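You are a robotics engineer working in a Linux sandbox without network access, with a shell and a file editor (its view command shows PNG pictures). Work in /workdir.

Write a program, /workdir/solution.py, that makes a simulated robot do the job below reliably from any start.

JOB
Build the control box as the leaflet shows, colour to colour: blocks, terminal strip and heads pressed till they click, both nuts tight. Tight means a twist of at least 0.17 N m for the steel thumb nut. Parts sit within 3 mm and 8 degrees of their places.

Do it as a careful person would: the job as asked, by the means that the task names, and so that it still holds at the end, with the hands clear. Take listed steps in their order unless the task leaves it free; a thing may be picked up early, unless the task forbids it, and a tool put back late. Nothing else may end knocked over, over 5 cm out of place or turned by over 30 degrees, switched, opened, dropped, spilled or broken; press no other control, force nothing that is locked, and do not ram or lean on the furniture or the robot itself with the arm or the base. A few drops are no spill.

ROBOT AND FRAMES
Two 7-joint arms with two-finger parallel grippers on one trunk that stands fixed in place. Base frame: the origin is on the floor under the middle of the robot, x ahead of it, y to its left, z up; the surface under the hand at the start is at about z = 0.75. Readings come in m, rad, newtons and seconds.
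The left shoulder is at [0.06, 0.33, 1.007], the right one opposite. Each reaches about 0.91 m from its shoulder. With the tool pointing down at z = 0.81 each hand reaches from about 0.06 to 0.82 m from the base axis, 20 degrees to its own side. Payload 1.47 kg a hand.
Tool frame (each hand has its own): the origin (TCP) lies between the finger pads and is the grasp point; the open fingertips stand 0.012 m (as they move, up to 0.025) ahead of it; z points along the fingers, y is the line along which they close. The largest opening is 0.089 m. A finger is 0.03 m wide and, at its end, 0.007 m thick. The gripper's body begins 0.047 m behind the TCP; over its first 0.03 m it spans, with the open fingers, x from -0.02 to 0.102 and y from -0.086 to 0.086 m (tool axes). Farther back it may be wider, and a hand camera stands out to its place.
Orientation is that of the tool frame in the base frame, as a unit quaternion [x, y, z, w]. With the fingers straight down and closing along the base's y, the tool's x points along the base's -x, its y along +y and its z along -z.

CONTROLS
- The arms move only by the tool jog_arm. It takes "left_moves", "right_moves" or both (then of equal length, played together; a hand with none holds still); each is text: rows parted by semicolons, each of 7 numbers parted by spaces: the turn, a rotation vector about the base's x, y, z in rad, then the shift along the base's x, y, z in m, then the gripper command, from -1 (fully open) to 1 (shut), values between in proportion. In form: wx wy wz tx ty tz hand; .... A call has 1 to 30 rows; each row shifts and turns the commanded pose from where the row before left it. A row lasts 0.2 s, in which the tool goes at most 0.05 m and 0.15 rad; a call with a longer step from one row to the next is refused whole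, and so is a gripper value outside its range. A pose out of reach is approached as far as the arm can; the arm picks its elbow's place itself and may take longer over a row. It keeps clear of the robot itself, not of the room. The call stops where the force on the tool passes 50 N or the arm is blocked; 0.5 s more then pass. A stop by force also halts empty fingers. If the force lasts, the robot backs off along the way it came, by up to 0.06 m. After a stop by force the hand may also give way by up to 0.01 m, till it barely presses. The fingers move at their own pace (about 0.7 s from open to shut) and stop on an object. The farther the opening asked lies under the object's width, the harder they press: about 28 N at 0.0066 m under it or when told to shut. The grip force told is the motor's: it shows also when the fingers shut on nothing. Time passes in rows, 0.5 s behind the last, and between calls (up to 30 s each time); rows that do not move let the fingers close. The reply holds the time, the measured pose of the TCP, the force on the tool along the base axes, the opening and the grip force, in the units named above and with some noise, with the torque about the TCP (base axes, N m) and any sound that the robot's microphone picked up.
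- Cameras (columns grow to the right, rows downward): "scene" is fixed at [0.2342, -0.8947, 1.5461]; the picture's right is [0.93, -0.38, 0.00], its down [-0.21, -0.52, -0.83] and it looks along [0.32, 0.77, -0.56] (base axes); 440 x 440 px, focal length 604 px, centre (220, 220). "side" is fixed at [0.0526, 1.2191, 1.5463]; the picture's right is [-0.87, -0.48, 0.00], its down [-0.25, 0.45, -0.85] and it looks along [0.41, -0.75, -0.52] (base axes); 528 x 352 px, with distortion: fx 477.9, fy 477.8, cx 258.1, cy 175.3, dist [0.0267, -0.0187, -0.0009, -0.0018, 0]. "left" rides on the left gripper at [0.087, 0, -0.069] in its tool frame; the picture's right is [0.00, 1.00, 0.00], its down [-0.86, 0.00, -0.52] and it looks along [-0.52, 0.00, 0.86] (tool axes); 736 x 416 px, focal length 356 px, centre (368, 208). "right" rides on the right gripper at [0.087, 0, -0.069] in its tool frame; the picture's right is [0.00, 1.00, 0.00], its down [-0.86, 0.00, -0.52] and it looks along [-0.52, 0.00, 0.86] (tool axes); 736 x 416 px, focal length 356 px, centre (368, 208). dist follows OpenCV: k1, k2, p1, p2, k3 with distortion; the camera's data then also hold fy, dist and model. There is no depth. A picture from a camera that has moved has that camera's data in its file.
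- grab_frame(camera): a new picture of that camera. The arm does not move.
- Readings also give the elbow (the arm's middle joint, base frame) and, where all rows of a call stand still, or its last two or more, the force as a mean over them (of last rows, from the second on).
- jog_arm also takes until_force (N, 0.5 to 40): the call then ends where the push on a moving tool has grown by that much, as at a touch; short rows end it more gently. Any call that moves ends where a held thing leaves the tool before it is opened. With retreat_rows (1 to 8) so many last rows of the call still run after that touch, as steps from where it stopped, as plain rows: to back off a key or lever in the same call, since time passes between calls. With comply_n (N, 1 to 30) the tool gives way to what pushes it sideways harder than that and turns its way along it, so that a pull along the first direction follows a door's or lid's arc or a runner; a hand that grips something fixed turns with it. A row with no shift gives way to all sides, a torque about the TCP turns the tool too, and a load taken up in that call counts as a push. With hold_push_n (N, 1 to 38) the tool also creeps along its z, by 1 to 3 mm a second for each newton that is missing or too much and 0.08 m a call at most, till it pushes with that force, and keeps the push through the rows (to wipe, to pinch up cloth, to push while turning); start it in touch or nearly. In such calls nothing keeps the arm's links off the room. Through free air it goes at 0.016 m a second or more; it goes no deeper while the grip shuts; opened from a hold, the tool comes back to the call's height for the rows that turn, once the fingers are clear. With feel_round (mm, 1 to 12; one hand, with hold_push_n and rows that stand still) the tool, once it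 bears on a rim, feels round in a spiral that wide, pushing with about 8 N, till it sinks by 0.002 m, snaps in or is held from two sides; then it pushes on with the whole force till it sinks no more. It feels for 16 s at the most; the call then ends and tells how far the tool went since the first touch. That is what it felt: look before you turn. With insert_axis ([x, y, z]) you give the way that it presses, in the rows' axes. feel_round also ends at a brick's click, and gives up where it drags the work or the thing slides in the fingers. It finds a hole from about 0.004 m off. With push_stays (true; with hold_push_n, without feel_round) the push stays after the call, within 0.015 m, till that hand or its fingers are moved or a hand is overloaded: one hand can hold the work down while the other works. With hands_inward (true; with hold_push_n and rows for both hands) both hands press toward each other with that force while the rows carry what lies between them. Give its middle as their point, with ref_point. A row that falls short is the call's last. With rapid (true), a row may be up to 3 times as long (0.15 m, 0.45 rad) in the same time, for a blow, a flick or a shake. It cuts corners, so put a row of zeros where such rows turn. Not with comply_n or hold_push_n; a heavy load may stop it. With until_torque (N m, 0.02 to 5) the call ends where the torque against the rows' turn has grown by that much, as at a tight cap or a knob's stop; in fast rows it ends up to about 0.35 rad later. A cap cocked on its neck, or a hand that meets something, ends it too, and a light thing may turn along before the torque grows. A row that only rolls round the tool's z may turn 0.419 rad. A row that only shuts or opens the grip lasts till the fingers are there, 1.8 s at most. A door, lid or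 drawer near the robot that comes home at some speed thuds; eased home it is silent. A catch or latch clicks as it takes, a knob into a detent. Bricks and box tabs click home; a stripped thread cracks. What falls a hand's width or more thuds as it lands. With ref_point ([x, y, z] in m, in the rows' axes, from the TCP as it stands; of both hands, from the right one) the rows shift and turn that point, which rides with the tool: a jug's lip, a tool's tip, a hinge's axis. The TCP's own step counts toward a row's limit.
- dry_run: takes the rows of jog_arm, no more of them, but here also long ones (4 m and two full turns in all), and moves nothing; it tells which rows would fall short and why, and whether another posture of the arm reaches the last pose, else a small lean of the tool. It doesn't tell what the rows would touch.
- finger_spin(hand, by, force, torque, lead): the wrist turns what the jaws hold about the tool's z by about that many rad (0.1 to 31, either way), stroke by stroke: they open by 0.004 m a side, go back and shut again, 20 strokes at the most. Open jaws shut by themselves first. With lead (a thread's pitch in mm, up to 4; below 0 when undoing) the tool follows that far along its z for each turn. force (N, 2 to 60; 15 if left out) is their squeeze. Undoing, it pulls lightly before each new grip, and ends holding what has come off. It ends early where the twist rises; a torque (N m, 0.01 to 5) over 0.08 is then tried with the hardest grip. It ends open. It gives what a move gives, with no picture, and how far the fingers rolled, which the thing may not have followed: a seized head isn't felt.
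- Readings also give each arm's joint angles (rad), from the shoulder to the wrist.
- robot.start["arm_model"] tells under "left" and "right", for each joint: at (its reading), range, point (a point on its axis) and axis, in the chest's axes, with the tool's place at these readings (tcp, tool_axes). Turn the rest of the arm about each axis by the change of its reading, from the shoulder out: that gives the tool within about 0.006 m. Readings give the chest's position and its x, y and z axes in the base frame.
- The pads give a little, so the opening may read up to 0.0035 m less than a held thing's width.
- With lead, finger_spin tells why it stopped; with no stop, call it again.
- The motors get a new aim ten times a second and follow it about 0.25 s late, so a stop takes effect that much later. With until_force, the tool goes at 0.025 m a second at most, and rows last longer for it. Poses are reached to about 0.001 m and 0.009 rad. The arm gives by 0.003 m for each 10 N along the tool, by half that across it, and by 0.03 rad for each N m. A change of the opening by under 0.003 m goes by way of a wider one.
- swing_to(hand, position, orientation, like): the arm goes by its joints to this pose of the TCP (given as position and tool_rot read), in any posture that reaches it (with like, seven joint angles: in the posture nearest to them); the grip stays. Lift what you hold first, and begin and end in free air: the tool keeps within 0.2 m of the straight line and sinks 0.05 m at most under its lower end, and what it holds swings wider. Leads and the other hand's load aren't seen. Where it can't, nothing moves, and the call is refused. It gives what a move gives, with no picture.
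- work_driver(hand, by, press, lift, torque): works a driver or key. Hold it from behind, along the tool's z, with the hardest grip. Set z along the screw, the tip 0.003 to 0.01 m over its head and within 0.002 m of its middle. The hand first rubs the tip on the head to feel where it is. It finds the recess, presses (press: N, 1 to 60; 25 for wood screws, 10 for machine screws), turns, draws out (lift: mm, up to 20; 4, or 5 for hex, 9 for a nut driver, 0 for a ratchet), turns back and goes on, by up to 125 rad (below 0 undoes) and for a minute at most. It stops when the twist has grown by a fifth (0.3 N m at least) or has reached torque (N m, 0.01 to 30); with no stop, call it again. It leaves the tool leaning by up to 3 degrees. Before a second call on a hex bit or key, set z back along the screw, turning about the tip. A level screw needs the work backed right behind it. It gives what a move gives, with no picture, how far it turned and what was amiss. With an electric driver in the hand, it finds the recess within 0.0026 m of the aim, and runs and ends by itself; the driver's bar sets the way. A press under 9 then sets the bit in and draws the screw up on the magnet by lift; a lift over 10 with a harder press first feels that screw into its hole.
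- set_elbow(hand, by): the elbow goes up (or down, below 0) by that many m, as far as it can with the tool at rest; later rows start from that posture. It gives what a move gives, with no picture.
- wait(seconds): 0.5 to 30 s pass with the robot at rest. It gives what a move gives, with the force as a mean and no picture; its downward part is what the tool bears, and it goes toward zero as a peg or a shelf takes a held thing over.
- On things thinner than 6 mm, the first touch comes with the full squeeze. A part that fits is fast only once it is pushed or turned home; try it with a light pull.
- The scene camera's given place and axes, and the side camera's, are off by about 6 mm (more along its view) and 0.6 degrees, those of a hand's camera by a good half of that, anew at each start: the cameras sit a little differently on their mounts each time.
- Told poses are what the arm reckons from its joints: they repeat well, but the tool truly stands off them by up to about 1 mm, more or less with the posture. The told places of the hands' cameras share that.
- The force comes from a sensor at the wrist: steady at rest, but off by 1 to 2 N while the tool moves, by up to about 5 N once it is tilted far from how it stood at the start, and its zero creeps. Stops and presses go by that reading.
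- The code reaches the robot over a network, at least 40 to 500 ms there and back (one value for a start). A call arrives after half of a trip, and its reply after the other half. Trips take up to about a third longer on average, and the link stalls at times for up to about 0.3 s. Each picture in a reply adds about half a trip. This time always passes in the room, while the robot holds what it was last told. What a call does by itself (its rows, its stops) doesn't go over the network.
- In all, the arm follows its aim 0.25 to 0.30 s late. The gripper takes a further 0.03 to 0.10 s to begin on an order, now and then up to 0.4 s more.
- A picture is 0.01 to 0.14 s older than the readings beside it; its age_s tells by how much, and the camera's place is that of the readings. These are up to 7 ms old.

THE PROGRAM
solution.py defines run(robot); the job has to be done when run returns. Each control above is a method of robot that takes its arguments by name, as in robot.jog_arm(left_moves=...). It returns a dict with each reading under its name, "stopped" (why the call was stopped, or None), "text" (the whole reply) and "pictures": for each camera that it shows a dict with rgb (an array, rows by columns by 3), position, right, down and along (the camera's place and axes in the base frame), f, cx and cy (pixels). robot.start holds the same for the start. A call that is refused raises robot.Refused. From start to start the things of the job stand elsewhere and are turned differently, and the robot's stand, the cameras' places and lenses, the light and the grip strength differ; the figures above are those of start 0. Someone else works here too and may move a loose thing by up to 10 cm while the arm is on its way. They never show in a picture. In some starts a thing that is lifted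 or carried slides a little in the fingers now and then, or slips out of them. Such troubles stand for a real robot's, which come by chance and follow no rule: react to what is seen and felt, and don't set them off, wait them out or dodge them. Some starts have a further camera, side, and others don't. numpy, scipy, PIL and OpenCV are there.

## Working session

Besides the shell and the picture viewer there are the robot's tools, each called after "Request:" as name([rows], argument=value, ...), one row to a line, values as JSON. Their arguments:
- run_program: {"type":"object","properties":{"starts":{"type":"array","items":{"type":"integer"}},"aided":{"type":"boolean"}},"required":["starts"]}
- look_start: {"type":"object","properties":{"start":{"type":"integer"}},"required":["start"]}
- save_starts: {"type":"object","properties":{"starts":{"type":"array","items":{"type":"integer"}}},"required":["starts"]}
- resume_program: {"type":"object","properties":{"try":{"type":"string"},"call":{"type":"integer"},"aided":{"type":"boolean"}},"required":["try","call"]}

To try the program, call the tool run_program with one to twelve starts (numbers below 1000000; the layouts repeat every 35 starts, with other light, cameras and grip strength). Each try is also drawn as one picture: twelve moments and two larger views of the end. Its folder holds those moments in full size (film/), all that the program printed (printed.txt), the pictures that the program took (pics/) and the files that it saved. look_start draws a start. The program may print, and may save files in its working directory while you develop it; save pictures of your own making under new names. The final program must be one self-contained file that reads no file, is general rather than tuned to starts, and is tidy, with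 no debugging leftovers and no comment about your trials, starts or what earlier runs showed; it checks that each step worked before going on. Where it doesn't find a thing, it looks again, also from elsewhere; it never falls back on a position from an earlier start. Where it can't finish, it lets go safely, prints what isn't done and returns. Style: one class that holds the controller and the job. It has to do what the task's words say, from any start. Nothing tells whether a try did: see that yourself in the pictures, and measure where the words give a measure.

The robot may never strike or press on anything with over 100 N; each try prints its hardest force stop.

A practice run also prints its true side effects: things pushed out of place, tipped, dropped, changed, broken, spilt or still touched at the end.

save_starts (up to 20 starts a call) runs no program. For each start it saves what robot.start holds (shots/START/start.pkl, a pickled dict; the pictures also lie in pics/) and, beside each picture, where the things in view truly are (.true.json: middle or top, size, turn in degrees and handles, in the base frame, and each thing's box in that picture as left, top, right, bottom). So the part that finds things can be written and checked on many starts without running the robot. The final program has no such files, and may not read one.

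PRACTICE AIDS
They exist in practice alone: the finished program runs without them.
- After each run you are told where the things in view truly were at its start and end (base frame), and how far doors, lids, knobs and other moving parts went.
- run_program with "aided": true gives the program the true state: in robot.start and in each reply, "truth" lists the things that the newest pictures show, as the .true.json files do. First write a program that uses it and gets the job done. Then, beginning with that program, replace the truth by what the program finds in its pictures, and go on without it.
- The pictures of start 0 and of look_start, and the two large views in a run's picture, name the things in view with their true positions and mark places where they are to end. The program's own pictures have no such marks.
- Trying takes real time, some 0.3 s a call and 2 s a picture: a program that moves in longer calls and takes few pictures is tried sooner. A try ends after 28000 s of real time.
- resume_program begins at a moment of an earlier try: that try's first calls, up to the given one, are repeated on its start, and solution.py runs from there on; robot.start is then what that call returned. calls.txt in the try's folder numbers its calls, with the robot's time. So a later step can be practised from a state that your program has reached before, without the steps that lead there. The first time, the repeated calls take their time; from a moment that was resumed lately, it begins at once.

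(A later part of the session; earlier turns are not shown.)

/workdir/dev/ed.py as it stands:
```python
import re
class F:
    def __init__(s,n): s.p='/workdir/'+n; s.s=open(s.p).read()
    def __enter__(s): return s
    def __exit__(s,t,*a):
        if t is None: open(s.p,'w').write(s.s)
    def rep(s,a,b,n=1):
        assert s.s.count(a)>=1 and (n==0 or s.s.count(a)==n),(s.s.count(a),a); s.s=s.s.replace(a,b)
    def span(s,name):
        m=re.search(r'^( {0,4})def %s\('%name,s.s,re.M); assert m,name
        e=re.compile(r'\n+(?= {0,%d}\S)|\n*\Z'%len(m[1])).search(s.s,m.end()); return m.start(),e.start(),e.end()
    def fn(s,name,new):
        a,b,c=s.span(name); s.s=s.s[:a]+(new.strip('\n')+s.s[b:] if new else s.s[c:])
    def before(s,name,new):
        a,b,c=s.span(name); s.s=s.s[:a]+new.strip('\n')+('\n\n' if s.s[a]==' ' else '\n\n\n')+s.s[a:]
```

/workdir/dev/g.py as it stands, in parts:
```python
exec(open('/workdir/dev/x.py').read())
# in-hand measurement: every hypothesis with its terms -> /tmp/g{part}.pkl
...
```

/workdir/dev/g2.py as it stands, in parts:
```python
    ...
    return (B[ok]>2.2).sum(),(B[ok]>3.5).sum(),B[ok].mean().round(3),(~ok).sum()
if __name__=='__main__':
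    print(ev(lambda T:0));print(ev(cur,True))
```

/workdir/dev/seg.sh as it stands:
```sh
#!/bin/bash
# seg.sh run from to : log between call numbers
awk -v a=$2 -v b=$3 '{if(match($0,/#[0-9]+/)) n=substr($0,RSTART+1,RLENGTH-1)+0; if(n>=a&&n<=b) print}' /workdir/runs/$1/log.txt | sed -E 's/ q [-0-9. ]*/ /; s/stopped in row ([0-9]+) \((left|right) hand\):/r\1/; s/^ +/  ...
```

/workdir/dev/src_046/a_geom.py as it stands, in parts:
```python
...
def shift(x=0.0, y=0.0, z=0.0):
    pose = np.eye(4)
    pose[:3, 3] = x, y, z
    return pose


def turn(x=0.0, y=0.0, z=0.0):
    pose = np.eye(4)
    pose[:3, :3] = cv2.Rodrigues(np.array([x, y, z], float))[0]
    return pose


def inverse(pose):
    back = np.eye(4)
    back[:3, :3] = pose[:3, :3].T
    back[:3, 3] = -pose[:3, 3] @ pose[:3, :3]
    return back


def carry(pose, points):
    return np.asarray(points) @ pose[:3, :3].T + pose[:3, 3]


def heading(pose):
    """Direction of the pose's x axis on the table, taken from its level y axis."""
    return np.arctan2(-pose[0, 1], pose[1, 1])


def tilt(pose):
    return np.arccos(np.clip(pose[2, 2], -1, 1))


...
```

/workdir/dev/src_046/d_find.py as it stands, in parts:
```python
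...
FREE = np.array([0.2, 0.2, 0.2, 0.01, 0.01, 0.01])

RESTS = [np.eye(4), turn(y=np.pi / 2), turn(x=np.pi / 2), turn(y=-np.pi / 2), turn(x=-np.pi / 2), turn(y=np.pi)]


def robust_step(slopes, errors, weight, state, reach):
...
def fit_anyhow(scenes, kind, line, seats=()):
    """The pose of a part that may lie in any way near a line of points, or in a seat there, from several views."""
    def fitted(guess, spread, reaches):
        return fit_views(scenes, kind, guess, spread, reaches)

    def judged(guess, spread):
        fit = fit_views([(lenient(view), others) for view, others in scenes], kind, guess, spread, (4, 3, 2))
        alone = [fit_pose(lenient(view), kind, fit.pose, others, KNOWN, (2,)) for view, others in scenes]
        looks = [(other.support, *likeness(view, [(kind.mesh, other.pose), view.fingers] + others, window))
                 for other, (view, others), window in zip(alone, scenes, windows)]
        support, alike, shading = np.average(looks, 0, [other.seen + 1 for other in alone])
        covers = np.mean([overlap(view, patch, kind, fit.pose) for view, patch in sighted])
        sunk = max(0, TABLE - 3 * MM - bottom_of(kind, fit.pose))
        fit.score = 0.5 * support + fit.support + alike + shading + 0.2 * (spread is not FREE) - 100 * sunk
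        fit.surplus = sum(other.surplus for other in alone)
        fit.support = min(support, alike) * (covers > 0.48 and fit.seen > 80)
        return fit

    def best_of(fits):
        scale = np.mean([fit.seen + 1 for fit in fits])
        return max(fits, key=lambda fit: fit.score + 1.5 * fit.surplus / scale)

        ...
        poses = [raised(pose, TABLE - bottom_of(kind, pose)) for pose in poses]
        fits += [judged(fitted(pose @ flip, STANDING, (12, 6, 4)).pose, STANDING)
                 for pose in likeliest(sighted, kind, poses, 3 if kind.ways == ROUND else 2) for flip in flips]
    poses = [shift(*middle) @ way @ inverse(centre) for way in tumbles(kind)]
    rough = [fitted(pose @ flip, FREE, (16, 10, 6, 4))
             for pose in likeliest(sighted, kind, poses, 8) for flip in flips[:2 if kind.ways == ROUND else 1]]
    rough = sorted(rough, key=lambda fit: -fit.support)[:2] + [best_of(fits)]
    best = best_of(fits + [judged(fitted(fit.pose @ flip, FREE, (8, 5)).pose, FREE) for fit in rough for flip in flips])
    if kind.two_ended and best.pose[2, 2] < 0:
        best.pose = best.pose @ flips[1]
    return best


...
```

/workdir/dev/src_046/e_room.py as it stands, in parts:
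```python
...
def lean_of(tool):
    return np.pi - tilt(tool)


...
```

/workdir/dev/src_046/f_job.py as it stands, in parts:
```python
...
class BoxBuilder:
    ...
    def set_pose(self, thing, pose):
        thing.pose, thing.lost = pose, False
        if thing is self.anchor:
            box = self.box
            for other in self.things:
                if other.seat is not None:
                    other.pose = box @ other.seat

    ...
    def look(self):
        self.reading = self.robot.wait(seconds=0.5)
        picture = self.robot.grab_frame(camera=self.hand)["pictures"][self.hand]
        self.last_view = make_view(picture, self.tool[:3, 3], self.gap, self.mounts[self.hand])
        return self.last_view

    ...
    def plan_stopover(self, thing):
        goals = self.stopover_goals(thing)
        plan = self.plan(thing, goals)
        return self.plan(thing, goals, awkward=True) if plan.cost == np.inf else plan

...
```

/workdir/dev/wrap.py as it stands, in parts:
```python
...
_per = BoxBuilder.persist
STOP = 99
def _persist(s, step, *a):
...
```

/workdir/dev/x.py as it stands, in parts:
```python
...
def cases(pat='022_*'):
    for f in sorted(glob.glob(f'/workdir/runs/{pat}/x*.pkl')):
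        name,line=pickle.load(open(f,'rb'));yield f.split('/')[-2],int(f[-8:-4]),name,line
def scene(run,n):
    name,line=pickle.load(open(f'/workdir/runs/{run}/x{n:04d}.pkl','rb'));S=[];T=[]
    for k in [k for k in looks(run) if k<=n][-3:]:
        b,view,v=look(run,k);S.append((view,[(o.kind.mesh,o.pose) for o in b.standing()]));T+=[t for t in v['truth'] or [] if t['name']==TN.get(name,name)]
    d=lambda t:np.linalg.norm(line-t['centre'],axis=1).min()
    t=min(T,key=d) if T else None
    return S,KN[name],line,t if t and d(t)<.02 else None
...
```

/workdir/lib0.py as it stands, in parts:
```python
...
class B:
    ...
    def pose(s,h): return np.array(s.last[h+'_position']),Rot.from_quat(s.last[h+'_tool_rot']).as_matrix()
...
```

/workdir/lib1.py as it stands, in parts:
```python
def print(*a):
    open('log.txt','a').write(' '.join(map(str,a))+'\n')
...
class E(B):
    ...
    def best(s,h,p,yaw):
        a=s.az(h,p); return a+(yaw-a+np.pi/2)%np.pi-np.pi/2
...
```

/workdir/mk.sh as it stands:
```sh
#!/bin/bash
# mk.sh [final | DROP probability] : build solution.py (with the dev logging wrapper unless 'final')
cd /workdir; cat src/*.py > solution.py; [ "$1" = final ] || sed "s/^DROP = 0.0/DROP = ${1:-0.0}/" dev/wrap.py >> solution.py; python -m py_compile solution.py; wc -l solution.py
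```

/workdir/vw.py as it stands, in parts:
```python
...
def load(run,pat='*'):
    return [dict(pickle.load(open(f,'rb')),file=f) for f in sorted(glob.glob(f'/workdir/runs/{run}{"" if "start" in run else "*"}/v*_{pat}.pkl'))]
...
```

```bash
cd /workdir && export OMP_NUM_THREADS=1 OPENBLAS_NUM_THREADS=1 && cat > dev/x4.py <<'E'
exec(open('/workdir/dev/x.py').read())
from multiprocessing import Pool
src=open('/workdir/src/d_find.py').read()
src=src.replace("        fit.support = min(support, alike) * (covers","        fit.dbg=(support,alike,shading,covers,fit.seen,fit.score)\n        fit.support = min(support, alike) * (covers")
src=src.replace("    if kind.two_ended and best.pose[2, 2] < 0:","    best.loc=locals()\n    if kind.two_ended and best.pose[2, 2] < 0:")
exec(src)
def one(c):
    try: S,kind,line,t=scene(*c[:2])
    except Exception as e: return None
    f=fit_anyhow(S,kind,line)
    if not hasattr(f,'pose'): return c[:3],t,[]
    l=f.loc;out=[f];t0=time.process_time()
    for rnd in range(3):
        b=out[-1]
        if min(b.dbg[:2])<.35 or b.dbg[0]>.75: break
        cand=[l['fitted'](shift(*d)@b.pose@flip,FREE,(8,5,3)) for d in np.r_[np.eye(3),-np.eye(3)]*.004 for flip in l['flips']]
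        cand=sorted(cand,key=lambda f:-f.support)[:4]
        n=l['best_of']([b]+[l['judged'](f.pose,FREE) for f in cand])
        out.append(n)
        if n is b: break
    return c[:3],t,[(f.dbg,carry(f.pose,UP*kind.high[2]/2),np.degrees(tilt(f.pose))) for f in out],time.process_time()-t0
if __name__=='__main__':
    cs=[c for p in ('046_*','029_*','033_*','035_*','024_*') for c in cases(p)]
    with Pool(2) as P: R=P.map(one,cs,1)
    pickle.dump(R,open('/tmp/x4.pkl','wb'))
E
time timeout 570 python dev/x4.py
```

```text
real	4m33.652s
user	8m46.995s
sys	0m1.944s
```

```bash
cd /workdir && python - <<'E'
import pickle,numpy as np
R=[r for r in pickle.load(open('/tmp/x4.pkl','rb')) if r]
print(len(R),sum(r[1] is not None for r in R), 'no fit w/ truth',[(r[0]) for r in R if r[1] and not r[2]])
def d(f,t):
    s='s%.2f a%.2f c%.2f n%d'%(f[0][0],f[0][1],f[0][3],f[0][4])
    return s+(' e%.1f t%.0f/%d'%(np.linalg.norm(f[1]-t['centre'])*1000,f[2],t['tilt']) if t else '')
for r in R:
    c,t,F=r[:3]
    if not F: continue
    ok=lambda f:min(f[0][:2])>.55 and f[0][3]>.48 and f[0][4]>80
    ch=np.linalg.norm(F[0][1]-F[-1][1])>.001 or abs(F[0][2]-F[-1][2])>8
    if t and (not ok(F[0]) or ch or np.linalg.norm(F[-1][1]-t['centre'])>.004) or not t and max(min(f[0][:2]) for f in F)>.47:
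        print(c[0][:3]+c[0][9:],c[1],c[2][-6:],'T' if t else '-',d(F[0],t),'->',d(F[-1],t) if ch or not t else '', '%.1fs'%r[3])
E
```

```text
243 158 no fit w/ truth []
0461017 876 t head - s0.76 a0.94 c0.95 n282 -> s0.76 a0.94 c0.95 n282 0.0s
0461042 254  gland T s0.52 a0.76 c0.40 n184 e7.5 t84/159 -> s0.71 a0.76 c0.42 n233 e2.1 t56/159 2.7s
0461042 285  gland T s0.55 a0.76 c0.37 n199 e5.8 t12/159 -> s0.76 a0.77 c0.40 n227 e2.6 t164/159 0.9s
0461054 806 lunger T s0.77 a0.93 c0.56 n65 e0.7 t1/0 ->  0.0s
0461102 869 t head - s0.84 a0.95 c0.94 n324 -> s0.84 a0.95 c0.94 n324 0.0s
0461102 902 t head - s0.85 a0.96 c0.93 n301 -> s0.85 a0.96 c0.93 n301 0.0s
0461102 939 t head - s0.73 a0.93 c0.91 n275 -> s0.73 a0.93 c0.91 n275 0.5s
0461102 973 t head - s0.73 a0.89 c0.89 n267 -> s0.73 a0.89 c0.89 n267 0.4s
02947 1013 lunger - s0.53 a0.74 c0.45 n163 -> s0.53 a0.74 c0.45 n163 0.3s
02947 1274 t head - s0.81 a0.95 c0.94 n298 -> s0.81 a0.95 c0.94 n298 0.0s
02947 1307 t head - s0.83 a0.96 c0.93 n295 -> s0.83 a0.96 c0.93 n295 0.0s
02947 1342 t head - s0.72 a0.87 c0.85 n277 -> s0.72 a0.87 c0.85 n277 0.4s
02947 1394 p lens - s0.76 a0.94 c0.93 n285 -> s0.76 a0.94 c0.93 n285 0.0s
02947 1430 p lens - s0.76 a0.96 c0.95 n302 -> s0.76 a0.96 c0.95 n302 0.0s
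02947 1464 p lens - s0.72 a0.95 c0.95 n300 -> s0.72 a0.95 c0.95 n300 0.4s
02947 1495 p lens - s0.71 a0.94 c0.92 n296 -> s0.71 a0.94 c0.92 n296 0.4s
02965 811 t head - s0.72 a0.92 c0.90 n282 -> s0.72 a0.92 c0.90 n282 0.5s
03335 692 p lens - s0.72 a0.94 c0.92 n294 -> s0.72 a0.94 c0.92 n294 0.4s
03336 700 t head - s0.74 a0.98 c0.93 n280 -> s0.74 a0.98 c0.93 n280 0.5s
02434 302 mb nut - s0.54 a0.48 c0.21 n184 -> s0.54 a0.48 c0.21 n184 0.6s
02434 351 mb nut - s0.48 a0.38 c0.13 n163 -> s0.59 a0.47 c0.40 n201 1.6s
02434 377 mb nut - s0.65 a0.83 c0.70 n300 -> s0.66 a0.83 c0.71 n301 1.6s
02434 400 mb nut - s0.58 a0.84 c0.67 n261 -> s0.63 a0.85 c0.69 n298 1.6s
02434 430 mb nut - s0.59 a0.49 c0.42 n219 -> s0.58 a0.49 c0.43 n217 1.2s
02434 454 mb nut - s0.50 a0.86 c0.69 n316 -> s0.50 a0.86 c0.69 n316 0.7s
02434 467 mb nut T s0.54 a0.87 c0.85 n272 e4.5 t36/0 ->  2.1s
02434 484 mb nut - s0.60 a0.86 c0.68 n222 -> s0.60 a0.86 c0.68 n222 0.5s
02434 531 mb nut - s0.59 a0.84 c0.68 n222 -> s0.59 a0.84 c0.68 n222 0.5s
02434 578 mb nut - s0.53 a0.84 c0.74 n224 -> s0.55 a0.84 c0.74 n225 1.6s
02434 601 mb nut - s0.62 a0.84 c0.70 n297 -> s0.63 a0.84 c0.70 n297 1.6s
02434 613 mb nut T s0.51 a0.88 c0.82 n274 e5.6 t37/0 -> s0.54 a0.88 c0.82 n284 e4.3 t38/0 1.7s
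02434 630 mb nut - s0.51 a0.83 c0.70 n226 -> s0.51 a0.83 c0.70 n226 0.6s
02434 643 mb nut T s0.60 a0.88 c0.85 n281 e6.3 t33/0 ->  0.6s
02434 675 mb nut - s0.50 a0.71 c0.56 n326 -> s0.56 a0.71 c0.53 n276 0.9s
02434 699 mb nut - s0.58 a0.71 c0.59 n259 -> s0.58 a0.71 c0.59 n258 0.9s
02434 712 mb nut T s0.56 a0.87 c0.83 n281 e6.4 t32/0 ->  1.2s
02434 733 mb nut - s0.52 a0.71 c0.59 n257 -> s0.54 a0.71 c0.58 n277 1.2s
02434 763 mb nut - s0.57 a0.70 c0.57 n260 -> s0.57 a0.70 c0.57 n260 0.4s
02434 785 mb nut - s0.51 a0.70 c0.56 n280 -> s0.61 a0.72 c0.58 n301 1.0s
02434 798 mb nut T s0.57 a0.86 c0.82 n292 e7.3 t35/0 ->  0.4s
02434 819 mb nut - s0.58 a0.73 c0.58 n328 -> s0.58 a0.73 c0.58 n328 0.5s
02434 849 mb nut - s0.51 a0.63 c0.45 n262 -> s0.56 a0.67 c0.46 n241 1.3s
02434 862 mb nut T s0.56 a0.88 c0.82 n285 e6.9 t32/0 ->  0.9s
```

```bash
cd /workdir && export OMP_NUM_THREADS=1 OPENBLAS_NUM_THREADS=1 && python - <<'E'
exec(open('dev/ed.py').read())
with F('src/d_find.py') as f:
    f.rep("""        fit.support = min(support, alike) * (covers > 0.48 and fit.seen > 80)
        return fit
""","""        fit.support, fit.whole = min(support, alike), covers > min(0.48, 1.1 - support) and fit.seen > 80
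        return fit
""")
    f.rep("""    if kind.two_ended and best.pose[2, 2] < 0:
        best.pose = best.pose @ flips[1]
    return best
""","""    for _ in range(2):
        if 0.35 < best.support < 0.75:
            hops = [fitted(shift(*hop) @ best.pose @ flip, FREE, (8, 5, 3)) for hop in HOPS for flip in flips]
            hops = sorted(hops, key=lambda fit: -fit.support)[:4]
            best = best_of([best] + [judged(fit.pose, FREE) for fit in hops])
    if kind.two_ended and best.pose[2, 2] < 0:
        best.pose = best.pose @ flips[1]
    return best if best.whole else Record(support=0)
""")
    f.rep("""turn(x=-np.pi / 2), turn(y=np.pi)]
""","""turn(x=-np.pi / 2), turn(y=np.pi)]
HOPS = 4 * MM * np.r_[np.eye(3), -np.eye(3)]        # they take a fit off the wrong edges
""")
E
cat > /tmp/g.py <<'E'
exec(open('/workdir/dev/x.py').read())
for n in (254,285):
    S,kind,line,t=scene('046_start1042',n)
    f=fit_anyhow(S,kind,line);print(f.support,np.degrees([tilt(f.pose),heading(f.pose)]))
    b,view,v=look('046_start1042',n)
    th=next(t for t in b.things if t.kind is GLAND);b.set_pose(th,f.pose)
    t0=time.time();p=b.plan_stopover(th);print(time.time()-t0,p.cost,p.blocker, *( [p.hand,lean_of(th.pose@p.hold),p.width,p.opening] if p.cost<np.inf else []))
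E
python /tmp/g.py; cat src/e_room.py
```

```text
# ---------------------------------------------------------------- the bench

CELL = 0.005
CELLS = np.dstack(np.meshgrid(np.arange(0.1, 1.25, CELL), np.arange(-0.9, 0.9, CELL), MAT_TOP, indexing="ij"))
ZONES = (CELLS[..., 0] // 0.14 * 100 + CELLS[..., 1] // 0.14 + 50).astype(int)
LEAFLET_HALF, LEAFLET_DEPTH, LEAFLET_HEIGHT, LEAFLET_SLOPE = 0.21, 0.195, 0.267, 1.9
CLUTTER_HEIGHT = 0.135


def distance_from(kind, pose):
    """For each cell of the bench, how far it is from a part."""
    points, radius = spine(kind, pose)
    return np.linalg.norm(CELLS[:, :, None, :2] - points, axis=3).min(2) - radius


def mat_cells(views, things):
    """The cells where there is nothing but the mat and parts of the kit."""
    mat = np.any([distance_from(thing.kind, thing.pose) < 0.012 for thing in things], axis=0)
    for view in views:
        pixels = pixels_of(view, carry(inverse(view.pose), CELLS)).astype(np.float32)
        seen = cv2.morphologyEx((view.classes == MAT).astype(np.uint8), cv2.MORPH_OPEN, np.ones((7, 7)))
        mat |= cv2.remap(seen, pixels, None, cv2.INTER_NEAREST) > 0
    regions = ndimage.label(ndimage.binary_closing(ndimage.binary_opening(mat, np.ones((3, 3))), np.ones((6, 6))))[0]
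    return regions == np.argmax(np.bincount(regions.ravel())[1:]) + 1


def find_leaflet(mat):
    """The middle of the leaflet's foot: the mat ends along it, and goes on beside it."""
    span = np.arange(-50, 51) * CELL
    x, y = np.meshgrid(span, span, indexing="ij")
    found = []
    for yaw in np.radians(np.arange(-30, 30.1, 1.5)):
        back, side = x * np.cos(yaw) + y * np.sin(yaw), abs(y * np.cos(yaw) - x * np.sin(yaw))
        inside = (back >= 0) & (back < 0.1) & (side < LEAFLET_HALF)
        around = (abs(back) < 0.03) & (side < LEAFLET_HALF + 0.03) & ~inside
        score = cv2.filter2D(mat.astype(np.float32), -1, around * np.where(back >= 0, 3.0, 1.0) - 3.0 * inside)
        found.append((score.max(), shift(*CELLS.reshape(-1, 3)[score.argmax()]) @ turn(z=yaw)))
    return max(found, key=lambda item: item[0])[1]


def furniture_cloud(mat):
    """Points on the leaflet's stand, and on whatever else stands where the mat ends at the back."""
    back, side, _ = np.moveaxis(carry(inverse(find_leaflet(mat)), CELLS), 2, 0)
    height = CLUTTER_HEIGHT * (~mat & (np.cumsum(mat, axis=0) > 20))
    height[(back > -0.04) & (abs(side) < LEAFLET_HALF + 0.04)] = 0
    stand = (back > -CELL) & (back < LEAFLET_DEPTH) & (abs(side) < LEAFLET_HALF + CELL)
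    height[stand] = np.minimum((back[stand] + CELL) * LEAFLET_SLOPE, LEAFLET_HEIGHT)
    lowest, sparse = ndimage.minimum_filter(height, 3), (np.indices(height.shape) % 3 == 0)
    layers = [CELLS[(height >= z) & (lowest < z - 0.012) & sparse.any(0)] + UP * z
              for z in np.arange(0.015, 0.27, 0.015)]
    return np.concatenate(layers + [(CELLS + UP * height[..., None])[(height > 0) & sparse.all(0)]])


# ---------------------------------------------------------------- the arms

SHOULDERS = {"left": np.array([0.06, 0.33, 1.007]), "right": np.array([0.06, -0.33, 1.007])}
SIDES = {"left": 1, "right": -1}
ARM, TOOL_LENGTH, WRIST_OFFSET = 0.649, 0.247, 0.076
LEANS = (0, 0.25, -0.25, 0.45, -0.52, 0.62, 0.78, 0.92, 1.05)


def tool_at(position, yaw, lean=0.0):
    """A tool pose with the camera toward yaw; leaning brings the camera over the tool."""
    return shift(*position) @ turn(z=yaw) @ turn(y=-lean) @ turn(x=np.pi)


def lean_of(tool):
    return np.pi - tilt(tool)


def resembles(tool, other):
    """Whether two tool poses put the pads at about the same place and in the same way."""
    return apart(tool, other) < 0.012 and abs(tool[:3, 1] @ other[:3, 1]) > 0.95 and tool[:3, 2] @ other[:3, 2] > 0.9


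def bearing(hand, point):
    return np.arctan2(point[1] - SHOULDERS[hand][1], point[0] - SHOULDERS[hand][0])


def camera_yaw(hand, tool):
    """The camera's side of the tool, counted so that the wrist never winds past its stop."""
    outward = bearing(hand, carry(tool, -UP * TOOL_LENGTH))
    return outward + wrap(heading(tool) + np.pi - outward)


def wrist_of(hand, tool):
    flange = carry(tool, -UP * TOOL_LENGTH)
    inward = SHOULDERS[hand] - flange
    return flange + WRIST_OFFSET * unit(inward - tool[:3, 2] * (inward @ tool[:3, 2]))


def reach_left(hand, tool):
    return ARM - np.linalg.norm(wrist_of(hand, tool) - SHOULDERS[hand])


def within_reach(hand, offset=(0, 0)):
    """The cells of the bench at which, or at that offset from which, a hand works at ease."""
    distance = np.linalg.norm(CELLS[..., :2] + offset - SHOULDERS[hand][:2], axis=2)
    return (distance > 0.26) & (distance < 0.665)


def drawn_in(hand, tool, by):
    """The tool pose, nearer to the shoulder by that much, but no nearer than is comfortable."""
    outward = (tool[:3, 3] - SHOULDERS[hand]) * [1, 1, 0]
    return shift(*-unit(outward) * np.clip(by, 0, max(np.linalg.norm(outward) - 0.42, 0))) @ tool


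def cost_of(plan):
    return plan.cost


def effort(hand, tool):
    """How awkward a tool pose is for the arm; endless where it is out of reach."""
    flange = carry(tool, -UP * TOOL_LENGTH)
    spare = reach_left(hand, tool)
    wound = abs(camera_yaw(hand, tool) - bearing(hand, flange))
    if spare < 0.001 or wound > 2.7 or np.linalg.norm((flange - SHOULDERS[hand])[:2]) < 0.19:
        return np.inf
    return 0.05 * wound ** 2 + 1.5 * lean_of(tool) + 0.8 * max(0, 1 - spare / 0.025)


def between(hand, a, b):
    """Tool poses that lead from a to b, one for each row."""
    yaws = camera_yaw(hand, a), camera_yaw(hand, b)
    start = turn(z=-yaws[0]) @ a
    lean = step_between(start, turn(z=-yaws[1]) @ b)[:3]
    way = b[:3, 3] - a[:3, 3]
    rows = int(max(np.hypot(yaws[1] - yaws[0], np.linalg.norm(lean)) / 0.125, np.linalg.norm(way) / 0.035)) + 1
    poses = []
    for part in np.arange(1, rows + 1) / rows:
        poses.append(turn(z=yaws[0] + part * (yaws[1] - yaws[0])) @ turn(*lean * part) @ start)
        poses[-1][:3, 3] = a[:3, 3] + way * part
    return poses


def through(hand, corners):
    return [pose for a, b in zip(corners, corners[1:]) for pose in between(hand, a, b)]


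def clearances(hand, tool, gap, points):
    """How far each point is from the hand and the wrist; below zero it is inside."""
    boxes = hand_boxes(gap)
    local = carry(inverse(tool), points)
    local[:, 1] = abs(local[:, 1])
    outside = np.maximum(boxes[:, None, 0] - local, local - boxes[:, None, 1])
    distance = np.linalg.norm(outside.clip(0), axis=2) + outside.max(2).clip(None, 0)
    return np.minimum(distance.min(0), np.linalg.norm(points - wrist_of(hand, tool), axis=1) - 0.065)


def underside(tool, gap):
    """The height of the lowest point of each of the hand's boxes."""
    boxes, rise = hand_boxes(gap), tool[2, :3] * [1, -np.sign(tool[2, 1]), 1]
    return tool[2, 3] + (boxes * rise).min(1).sum(1)


def squared(kind, grip):
    """A part's pose in the tool's frame once the pads have pressed it square and to the middle."""
    across, middle = np.array([0.0, 1.0, 0.0]), UP * kind.high[2] / 2
    pose = shift(*carry(grip, middle) * (1 - across))
    if kind.ways == ROUND and abs(grip[1, 2]) < 0.75:
        axis = unit(grip[:3, 2] * (1 - across))
        pose[:3, :3] = np.c_[np.cross(across, axis), across, axis]
    else:
        face = grip[:3, abs(grip[1, :3]).argmax()]
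        pivot = unit(np.cross(face, across) * face[1])
        pose[:3, :3] = (turn(*pivot * np.arccos(min(abs(face[1]), 1))) @ grip)[:3, :3]
    return pose @ shift(*-middle)


def grasps_of(thing, awkward=False):
    """Ways to take a part from above or at a lean; awkward ones are askew, shallow or at the pads' edge."""
    kind, pose = thing.kind, thing.pose
    upright = tilt(pose) < 0.4
    if kind.ways == ROUND and abs(pose[2, 2]) > (0.9 if awkward else 0.98):
        yaws = [(yaw, 0) for yaw in np.arange(ROUND) * 2 * np.pi / ROUND]
    else:
        if kind.ways == ROUND:
            axes = [np.cross(UP, pose[:3, 2]), pose[:3, 2]][:1 + awkward]
        else:
            axes = pose[:3, 2 - kind.ways if upright and not awkward else 0:3].T
        skews = (0, 0.3, -0.3) if awkward else (0,)
        yaws = [(np.arctan2(axis[1], axis[0]) + side * np.pi / 2 + skew, 4 * abs(skew) + 4 * abs(axis[2]))
                for axis in axes if abs(axis[2]) < 0.72 for side in (-1, 1) for skew in skews]
    corners = carry(pose, kind.hull)
    if upright:
        low, high = carry(pose, [(kind.grip_x, 0, kind.grip), (kind.grip_x, 0, kind.grip_top)])
        middle, low, high = (low + high) / 2, low[2], high[2]
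    else:
        middle = carry(pose, UP * min((kind.grip + kind.grip_top) / 2, 0.65 * kind.high[2]))
        low, high = max(corners[:, 2].min() + 2.5 * MM, middle[2] - 10 * MM), corners[:, 2].max()
    holds = [(low, 0, 0)]
    if awkward:
        shallow = max(low, high - 8 * MM if kind.ways != ROUND or abs(pose[2, 2]) > 0.9 else middle[2] - 3 * MM)
        holds = [(depth, aside * MM, 0.1 * abs(aside) + (depth > low))
                 for depth in {low, shallow} for aside in (0, 10, -10)]
    pad = MM * np.mgrid[-15:16:2, 0:1, -30:1:2].reshape(3, -1).T
    for (yaw, askew), lean, (depth, aside, off) in product(yaws, LEANS, holds):
        tool = tool_at((0, 0, 0), yaw, lean)
        width = np.ptp(kind.hull @ squared(kind, inverse(tool) @ pose)[1, :3])
        face = carry(tool, pad + UP * tip_of(min(width, OPEN)))
        bottom = face[:, 2].min()
        touching = face[face[:, 2] - bottom <= high - depth].mean(0) + aside * tool[:3, 0]
        tool = shift(*(middle - touching)[:2], depth - bottom) @ tool
        span = 2 * abs((corners - middle) @ tool[:3, 1]).max()
        if span < OPEN - 0.01:
            yield Record(tool=tool, grip=squared(kind, inverse(tool) @ pose), width=width, span=span, cost=askew + off)Traceback (most recent call last):
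  File "/tmp/g.py", line 4, in <module>
    f=fit_anyhow(S,kind,line);print(f.support,np.degrees([tilt(f.pose),heading(f.pose)]))
                                                               ^^^^^^
AttributeError: 'types.SimpleNamespace' object has no attribute 'pose'
```

```bash
cd /workdir && export OMP_NUM_THREADS=1 OPENBLAS_NUM_THREADS=1 && python - <<'E'
exec(open('dev/ed.py').read())
with F('src/d_find.py') as f:
    f.rep("""    for _ in range(2):
        if 0.35 < best.support < 0.75:
            hops = [fitted(shift(*hop) @ best.pose @ flip, FREE, (8, 5, 3)) for hop in HOPS for flip in flips]
""","""    rolls = flips + [centre @ turn(x=side * np.pi / 2) @ inverse(centre) for side in (-1, 1)]
    for _ in range(3):
        if 0.35 < best.support < 0.75:
            hops = [fitted(shift(*hop) @ best.pose @ roll, FREE, (8, 5, 3)) for hop in HOPS for roll in rolls]
""")
E
python /tmp/g.py
```

```text
0.7694420660939081 [ 160.5848 -105.3054]
146.82776188850403 12.466034576449921 None right 1.0499999999999998 0.02220000000000001 0.046013792444756445
0.764460825904001 [ 163.9188 -104.2397]
169.90201711654663 11.838652675095718 None right 1.0499999999999998 0.022200000000000004 0.045946989997375294
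```

```bash
cd /workdir && cat dev/resume.py; dev/seg.sh 046_start1042 228 256; grep -n "" runs/046_start1042/calls.txt | sed -n 236,246p | cut -c1-150
```

```text
# resume.py RUN N : patch the dev solution.py so that it goes on from look N of RUN (then resume_program call=N)
import sys,pickle,glob
run,n=sys.argv[1],int(sys.argv[2])
n=min(k for k in (int(f[-13:-9]) for f in glob.glob(f'/workdir/runs/{run}/v*_look.pkl')) if k>=n)
d=pickle.load(open(f'/workdir/runs/{run}/v{n:04d}_look.pkl','rb'))['state']
import zlib,base64
s=open('/workdir/solution.py').read().replace('RESUME = None','import zlib,base64\nRESUME = (%d, zlib.decompress(base64.b64decode(%r)))'%(n,base64.b64encode(zlib.compress(pickle.dumps(d)))))
open('/workdir/solution.py','w').write(s);print('call',n)
 #228 look 
 ~ locate cable gland sup 0.75 n 90 (0.5411 0.3982 0.7499 y55.7 t0.0) d [ 0. -0. -6.3 0.5 0.5 -0.1] ERR [-1.1 -0.5 -0.4] tilt 0
 ~ locate cover sup 0.64 n 222 (0.6628 0.4352 0.7495 y-116.7 t0.1) d [ 1.1 -1.4 3.4 -0.2 0.4 -0.5] ERR [-0.5 0.5 -0.5] tilt 0
 ~ locate cover sup 0.71 n 222 (0.6628 0.4352 0.7495 y-116.7 t0.1) d [ 1.1 -1.4 2.9 -0.2 0.5 -0.5] ERR [-0.6 0.5 -0.5] tilt 0
 #229  l 5 [0.5456, 0.4054, 0.7918] F [-0.1, -0.2, 0.2] gap 0.0359 
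 #230  l 5 [0.5455, 0.4039, 0.7781] F [-0.6, -0.1, 0.6] gap 0.0359 
 #231  l [0.5454, 0.4039, 0.778] F [-0.3, -0.1, 0.4] gap 0.022 
 #232  l [0.5337, 0.006, 0.8559] F [-0.3, -0.1, 0.2] gap 0.022 
 #234 look held ERR [-0.9 -0.5 0.6] tilt 0
 ~ fit cable gland sup 0.76 n 32 (0.5325 0.0140 0.8278 y-82.5 t0.3) d [-2.2 0.1 -0. -0.1 0.8 0. ] ERR [-0. -0.5 0.6] tilt 0
 ~ locate base sup 0.73 n 119 (0.5214 0.1014 0.7498 y-82.4 t0.0) d [ 0.3 0. -0.3 0.2 -0.1 -0.2] ERR [ 0.4 -0.4 0.3] tilt 0
 * INJECT cable gland
 #237  l [0.5392, -0.0349, 0.8963] F [-0.1, 0.0, 0.2] gap 0.0 
!! SETBACK #237 in insert RuntimeError('the cable gland slipped out of the fingers')
== cable gland x130 #237 cpu 57
 search cable gland(0.5411 0.3982 0.7499 y55.7 t0.0)
 #238  l [0.5389, -0.0353, 0.93] F [-0.3, 0.1, 0.4] gap 0.0 
 #239  l [0.5097, -0.0354, 0.9704] F [-0.4, -0.7, 0.7] gap 0.0887 
 #241 look 
 ~ locate base sup 0.74 n 184 (0.5222 0.1010 0.7498 y-82.4 t0.1) d [-0.9 -0.2 0.2 0.8 -0.4 -0.2] ERR [-1.2 -0. 0.3] tilt 0
 ~ found_seated cable gland sup 0.07 n 108 (0.5393 -0.0274 0.7573 y-82.3 t0.1) d [ 2. -1.4 2.2 -0. -0. -0.1] ERR [ 5.5 51.4 -8. ] tilt 159
 ~ found_seated cable gland sup 0.10 n 109 (0.5393 -0.0275 0.7602 y-82.2 t0.3) d [ 6. -2. 3.2 -0.1 -0.1 -0.2] ERR [ 5.5 51.6 -5. ] tilt 159
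 ~ found_seated cable gland sup 0.13 n 112 (0.5393 -0.0276 0.7631 y-82.1 t0.5) d [ 9.1 -2.7 4.9 -0.1 -0.2 -0.3] ERR [ 5.5 51.7 -2.1] tilt 159
 #242  l [0.5097, -0.0352, 0.9704] F [-0.8, -0.8, 0.5] gap 0.0887 
 #243  l [0.5765, -0.026, 0.9418] F [-0.3, -0.1, 0.5] gap 0.0887 
 #245 look 
 #246  l [0.5764, -0.026, 0.9419] F [-0.3, 0.0, 0.2] gap 0.0887 
 #247  l [0.4893, 0.0234, 0.9427] F [-0.2, 0.1, 0.3] gap 0.0887 
 #249 look 
 #250  l [0.4894, 0.0233, 0.9427] F [-0.4, 0.0, 0.3] gap 0.0887 
 #251  l [0.5403, 0.0263, 0.9505] F [-0.5, -0.2, 0.6] gap 0.0887 
 #252  l [0.5508, 0.0264, 0.9526] F [-0.5, -0.1, 0.1] gap 0.0887 
 #254 look 
 * exam gland 0.00
 #255  l [0.5508, 0.0265, 0.9527] F [-0.5, -0.2, 0.3] gap 0.0887 
 #256  l [0.3777, -0.1706, 0.9389] F [-0.5, 0.1, 0.3] gap 0.0887 
236:236 465.5 s jog_arm
237:237 467.1 s jog_arm
238:238 468.2 s jog_arm
239:239 472.9 s jog_arm
240:240 474.1 s wait
241:241 474.2 s grab_frame
242:242 477.9 s jog_arm
243:243 481.4 s jog_arm
244:244 482.6 s wait
245:245 482.8 s grab_frame
246:246 486.0 s jog_arm
```

```bash
cd /workdir && ./mk.sh && python dev/resume.py 046_start1042 241 && sed -i 's/^STOP = 99/STOP = 3/' solution.py
```

```text
1948 solution.py
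call 241
```

Request:
resume_program(try="046_start1042", call=241, aided=true)

```text
start 1042: the program ran to its end; ended at 1213 s after 244 calls; force stops 0; side effects: none; picture: runs/047_start1042/film.png
truly, at the start (base frame, m): control box base middle [0.521, 0.102, 0.781], turned -82.0 degrees; cable gland middle [0.541, 0.397, 0.758], turned 56.0 degrees; control box cover middle [0.662, 0.435, 0.775], turned -117.0 degrees; button collar middle [0.495, -0.212, 0.755], turned 116.0 degrees; plunger middle [0.646, 0.167, 0.77], turned 138.0 degrees; button collar middle [0.802, -0.184, 0.755], turned 103.0 degrees; plunger middle [0.417, -0.141, 0.77], turned -130.0 degrees; button collar middle [0.729, -0.022, 0.755], turned -173.0 degrees; pilot lamp middle [0.549, -0.338, 0.77], turned 126.0 degrees; contact block middle [0.413, 0.445, 0.768], turned 117.0 degrees; contact block middle [0.512, 0.315, 0.768], turned 150.0 degrees; contact block middle [0.397, 0.267, 0.768], turned 25.0 degrees; terminal strip middle [0.628, 0.258, 0.766], turned 159.0 degrees; steel thumb nut middle [0.561, -0.068, 0.757], turned -100.0 degrees; steel thumb nut middle [0.418, 0.058, 0.757], turned 150.0 degrees; stop mushroom middle [0.628, 0.114, 0.767], turned -89.0 degrees
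truly, at the end (base frame, m): control box base middle [0.527, 0.1, 0.781], turned -80.0 degrees; cable gland middle [0.549, -0.027, 0.765], turned -80.0 degrees; control box cover middle [0.527, 0.099, 0.799], turned -80.0 degrees; button collar middle [0.495, -0.212, 0.755], turned 116.0 degrees; plunger middle [0.646, 0.167, 0.77], turned 138.0 degrees; button collar middle [0.802, -0.184, 0.755], turned 103.0 degrees; plunger middle [0.417, -0.141, 0.77], turned -130.0 degrees; button collar middle [0.729, -0.022, 0.755], turned -173.0 degrees; pilot lamp middle [0.549, -0.338, 0.77], turned 126.0 degrees; contact block middle [0.517, 0.151, 0.776], turned 100.0 degrees; contact block middle [0.527, 0.1, 0.776], turned 100.0 degrees; contact block middle [0.536, 0.049, 0.776], turned -80.0 degrees; terminal strip middle [0.531, 0.074, 0.774], turned 100.0 degrees; steel thumb nut middle [0.561, -0.068, 0.757], turned -100.0 degrees; steel thumb nut middle [0.418, 0.058, 0.757], turned 150.0 degrees; stop mushroom middle [0.628, 0.114, 0.767], turned -89.0 degrees
Trying again, as the fingers did not get hold of the cable gland.
Stopped, as dev stop. Not done: thumb nut, thumb nut, collar, collar, collar, plunger, plunger, pilot lamp, mushroom head, start head, lamp lens.
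```

```bash
cd /workdir && ./mk.sh
```

```text
1948 solution.py
```

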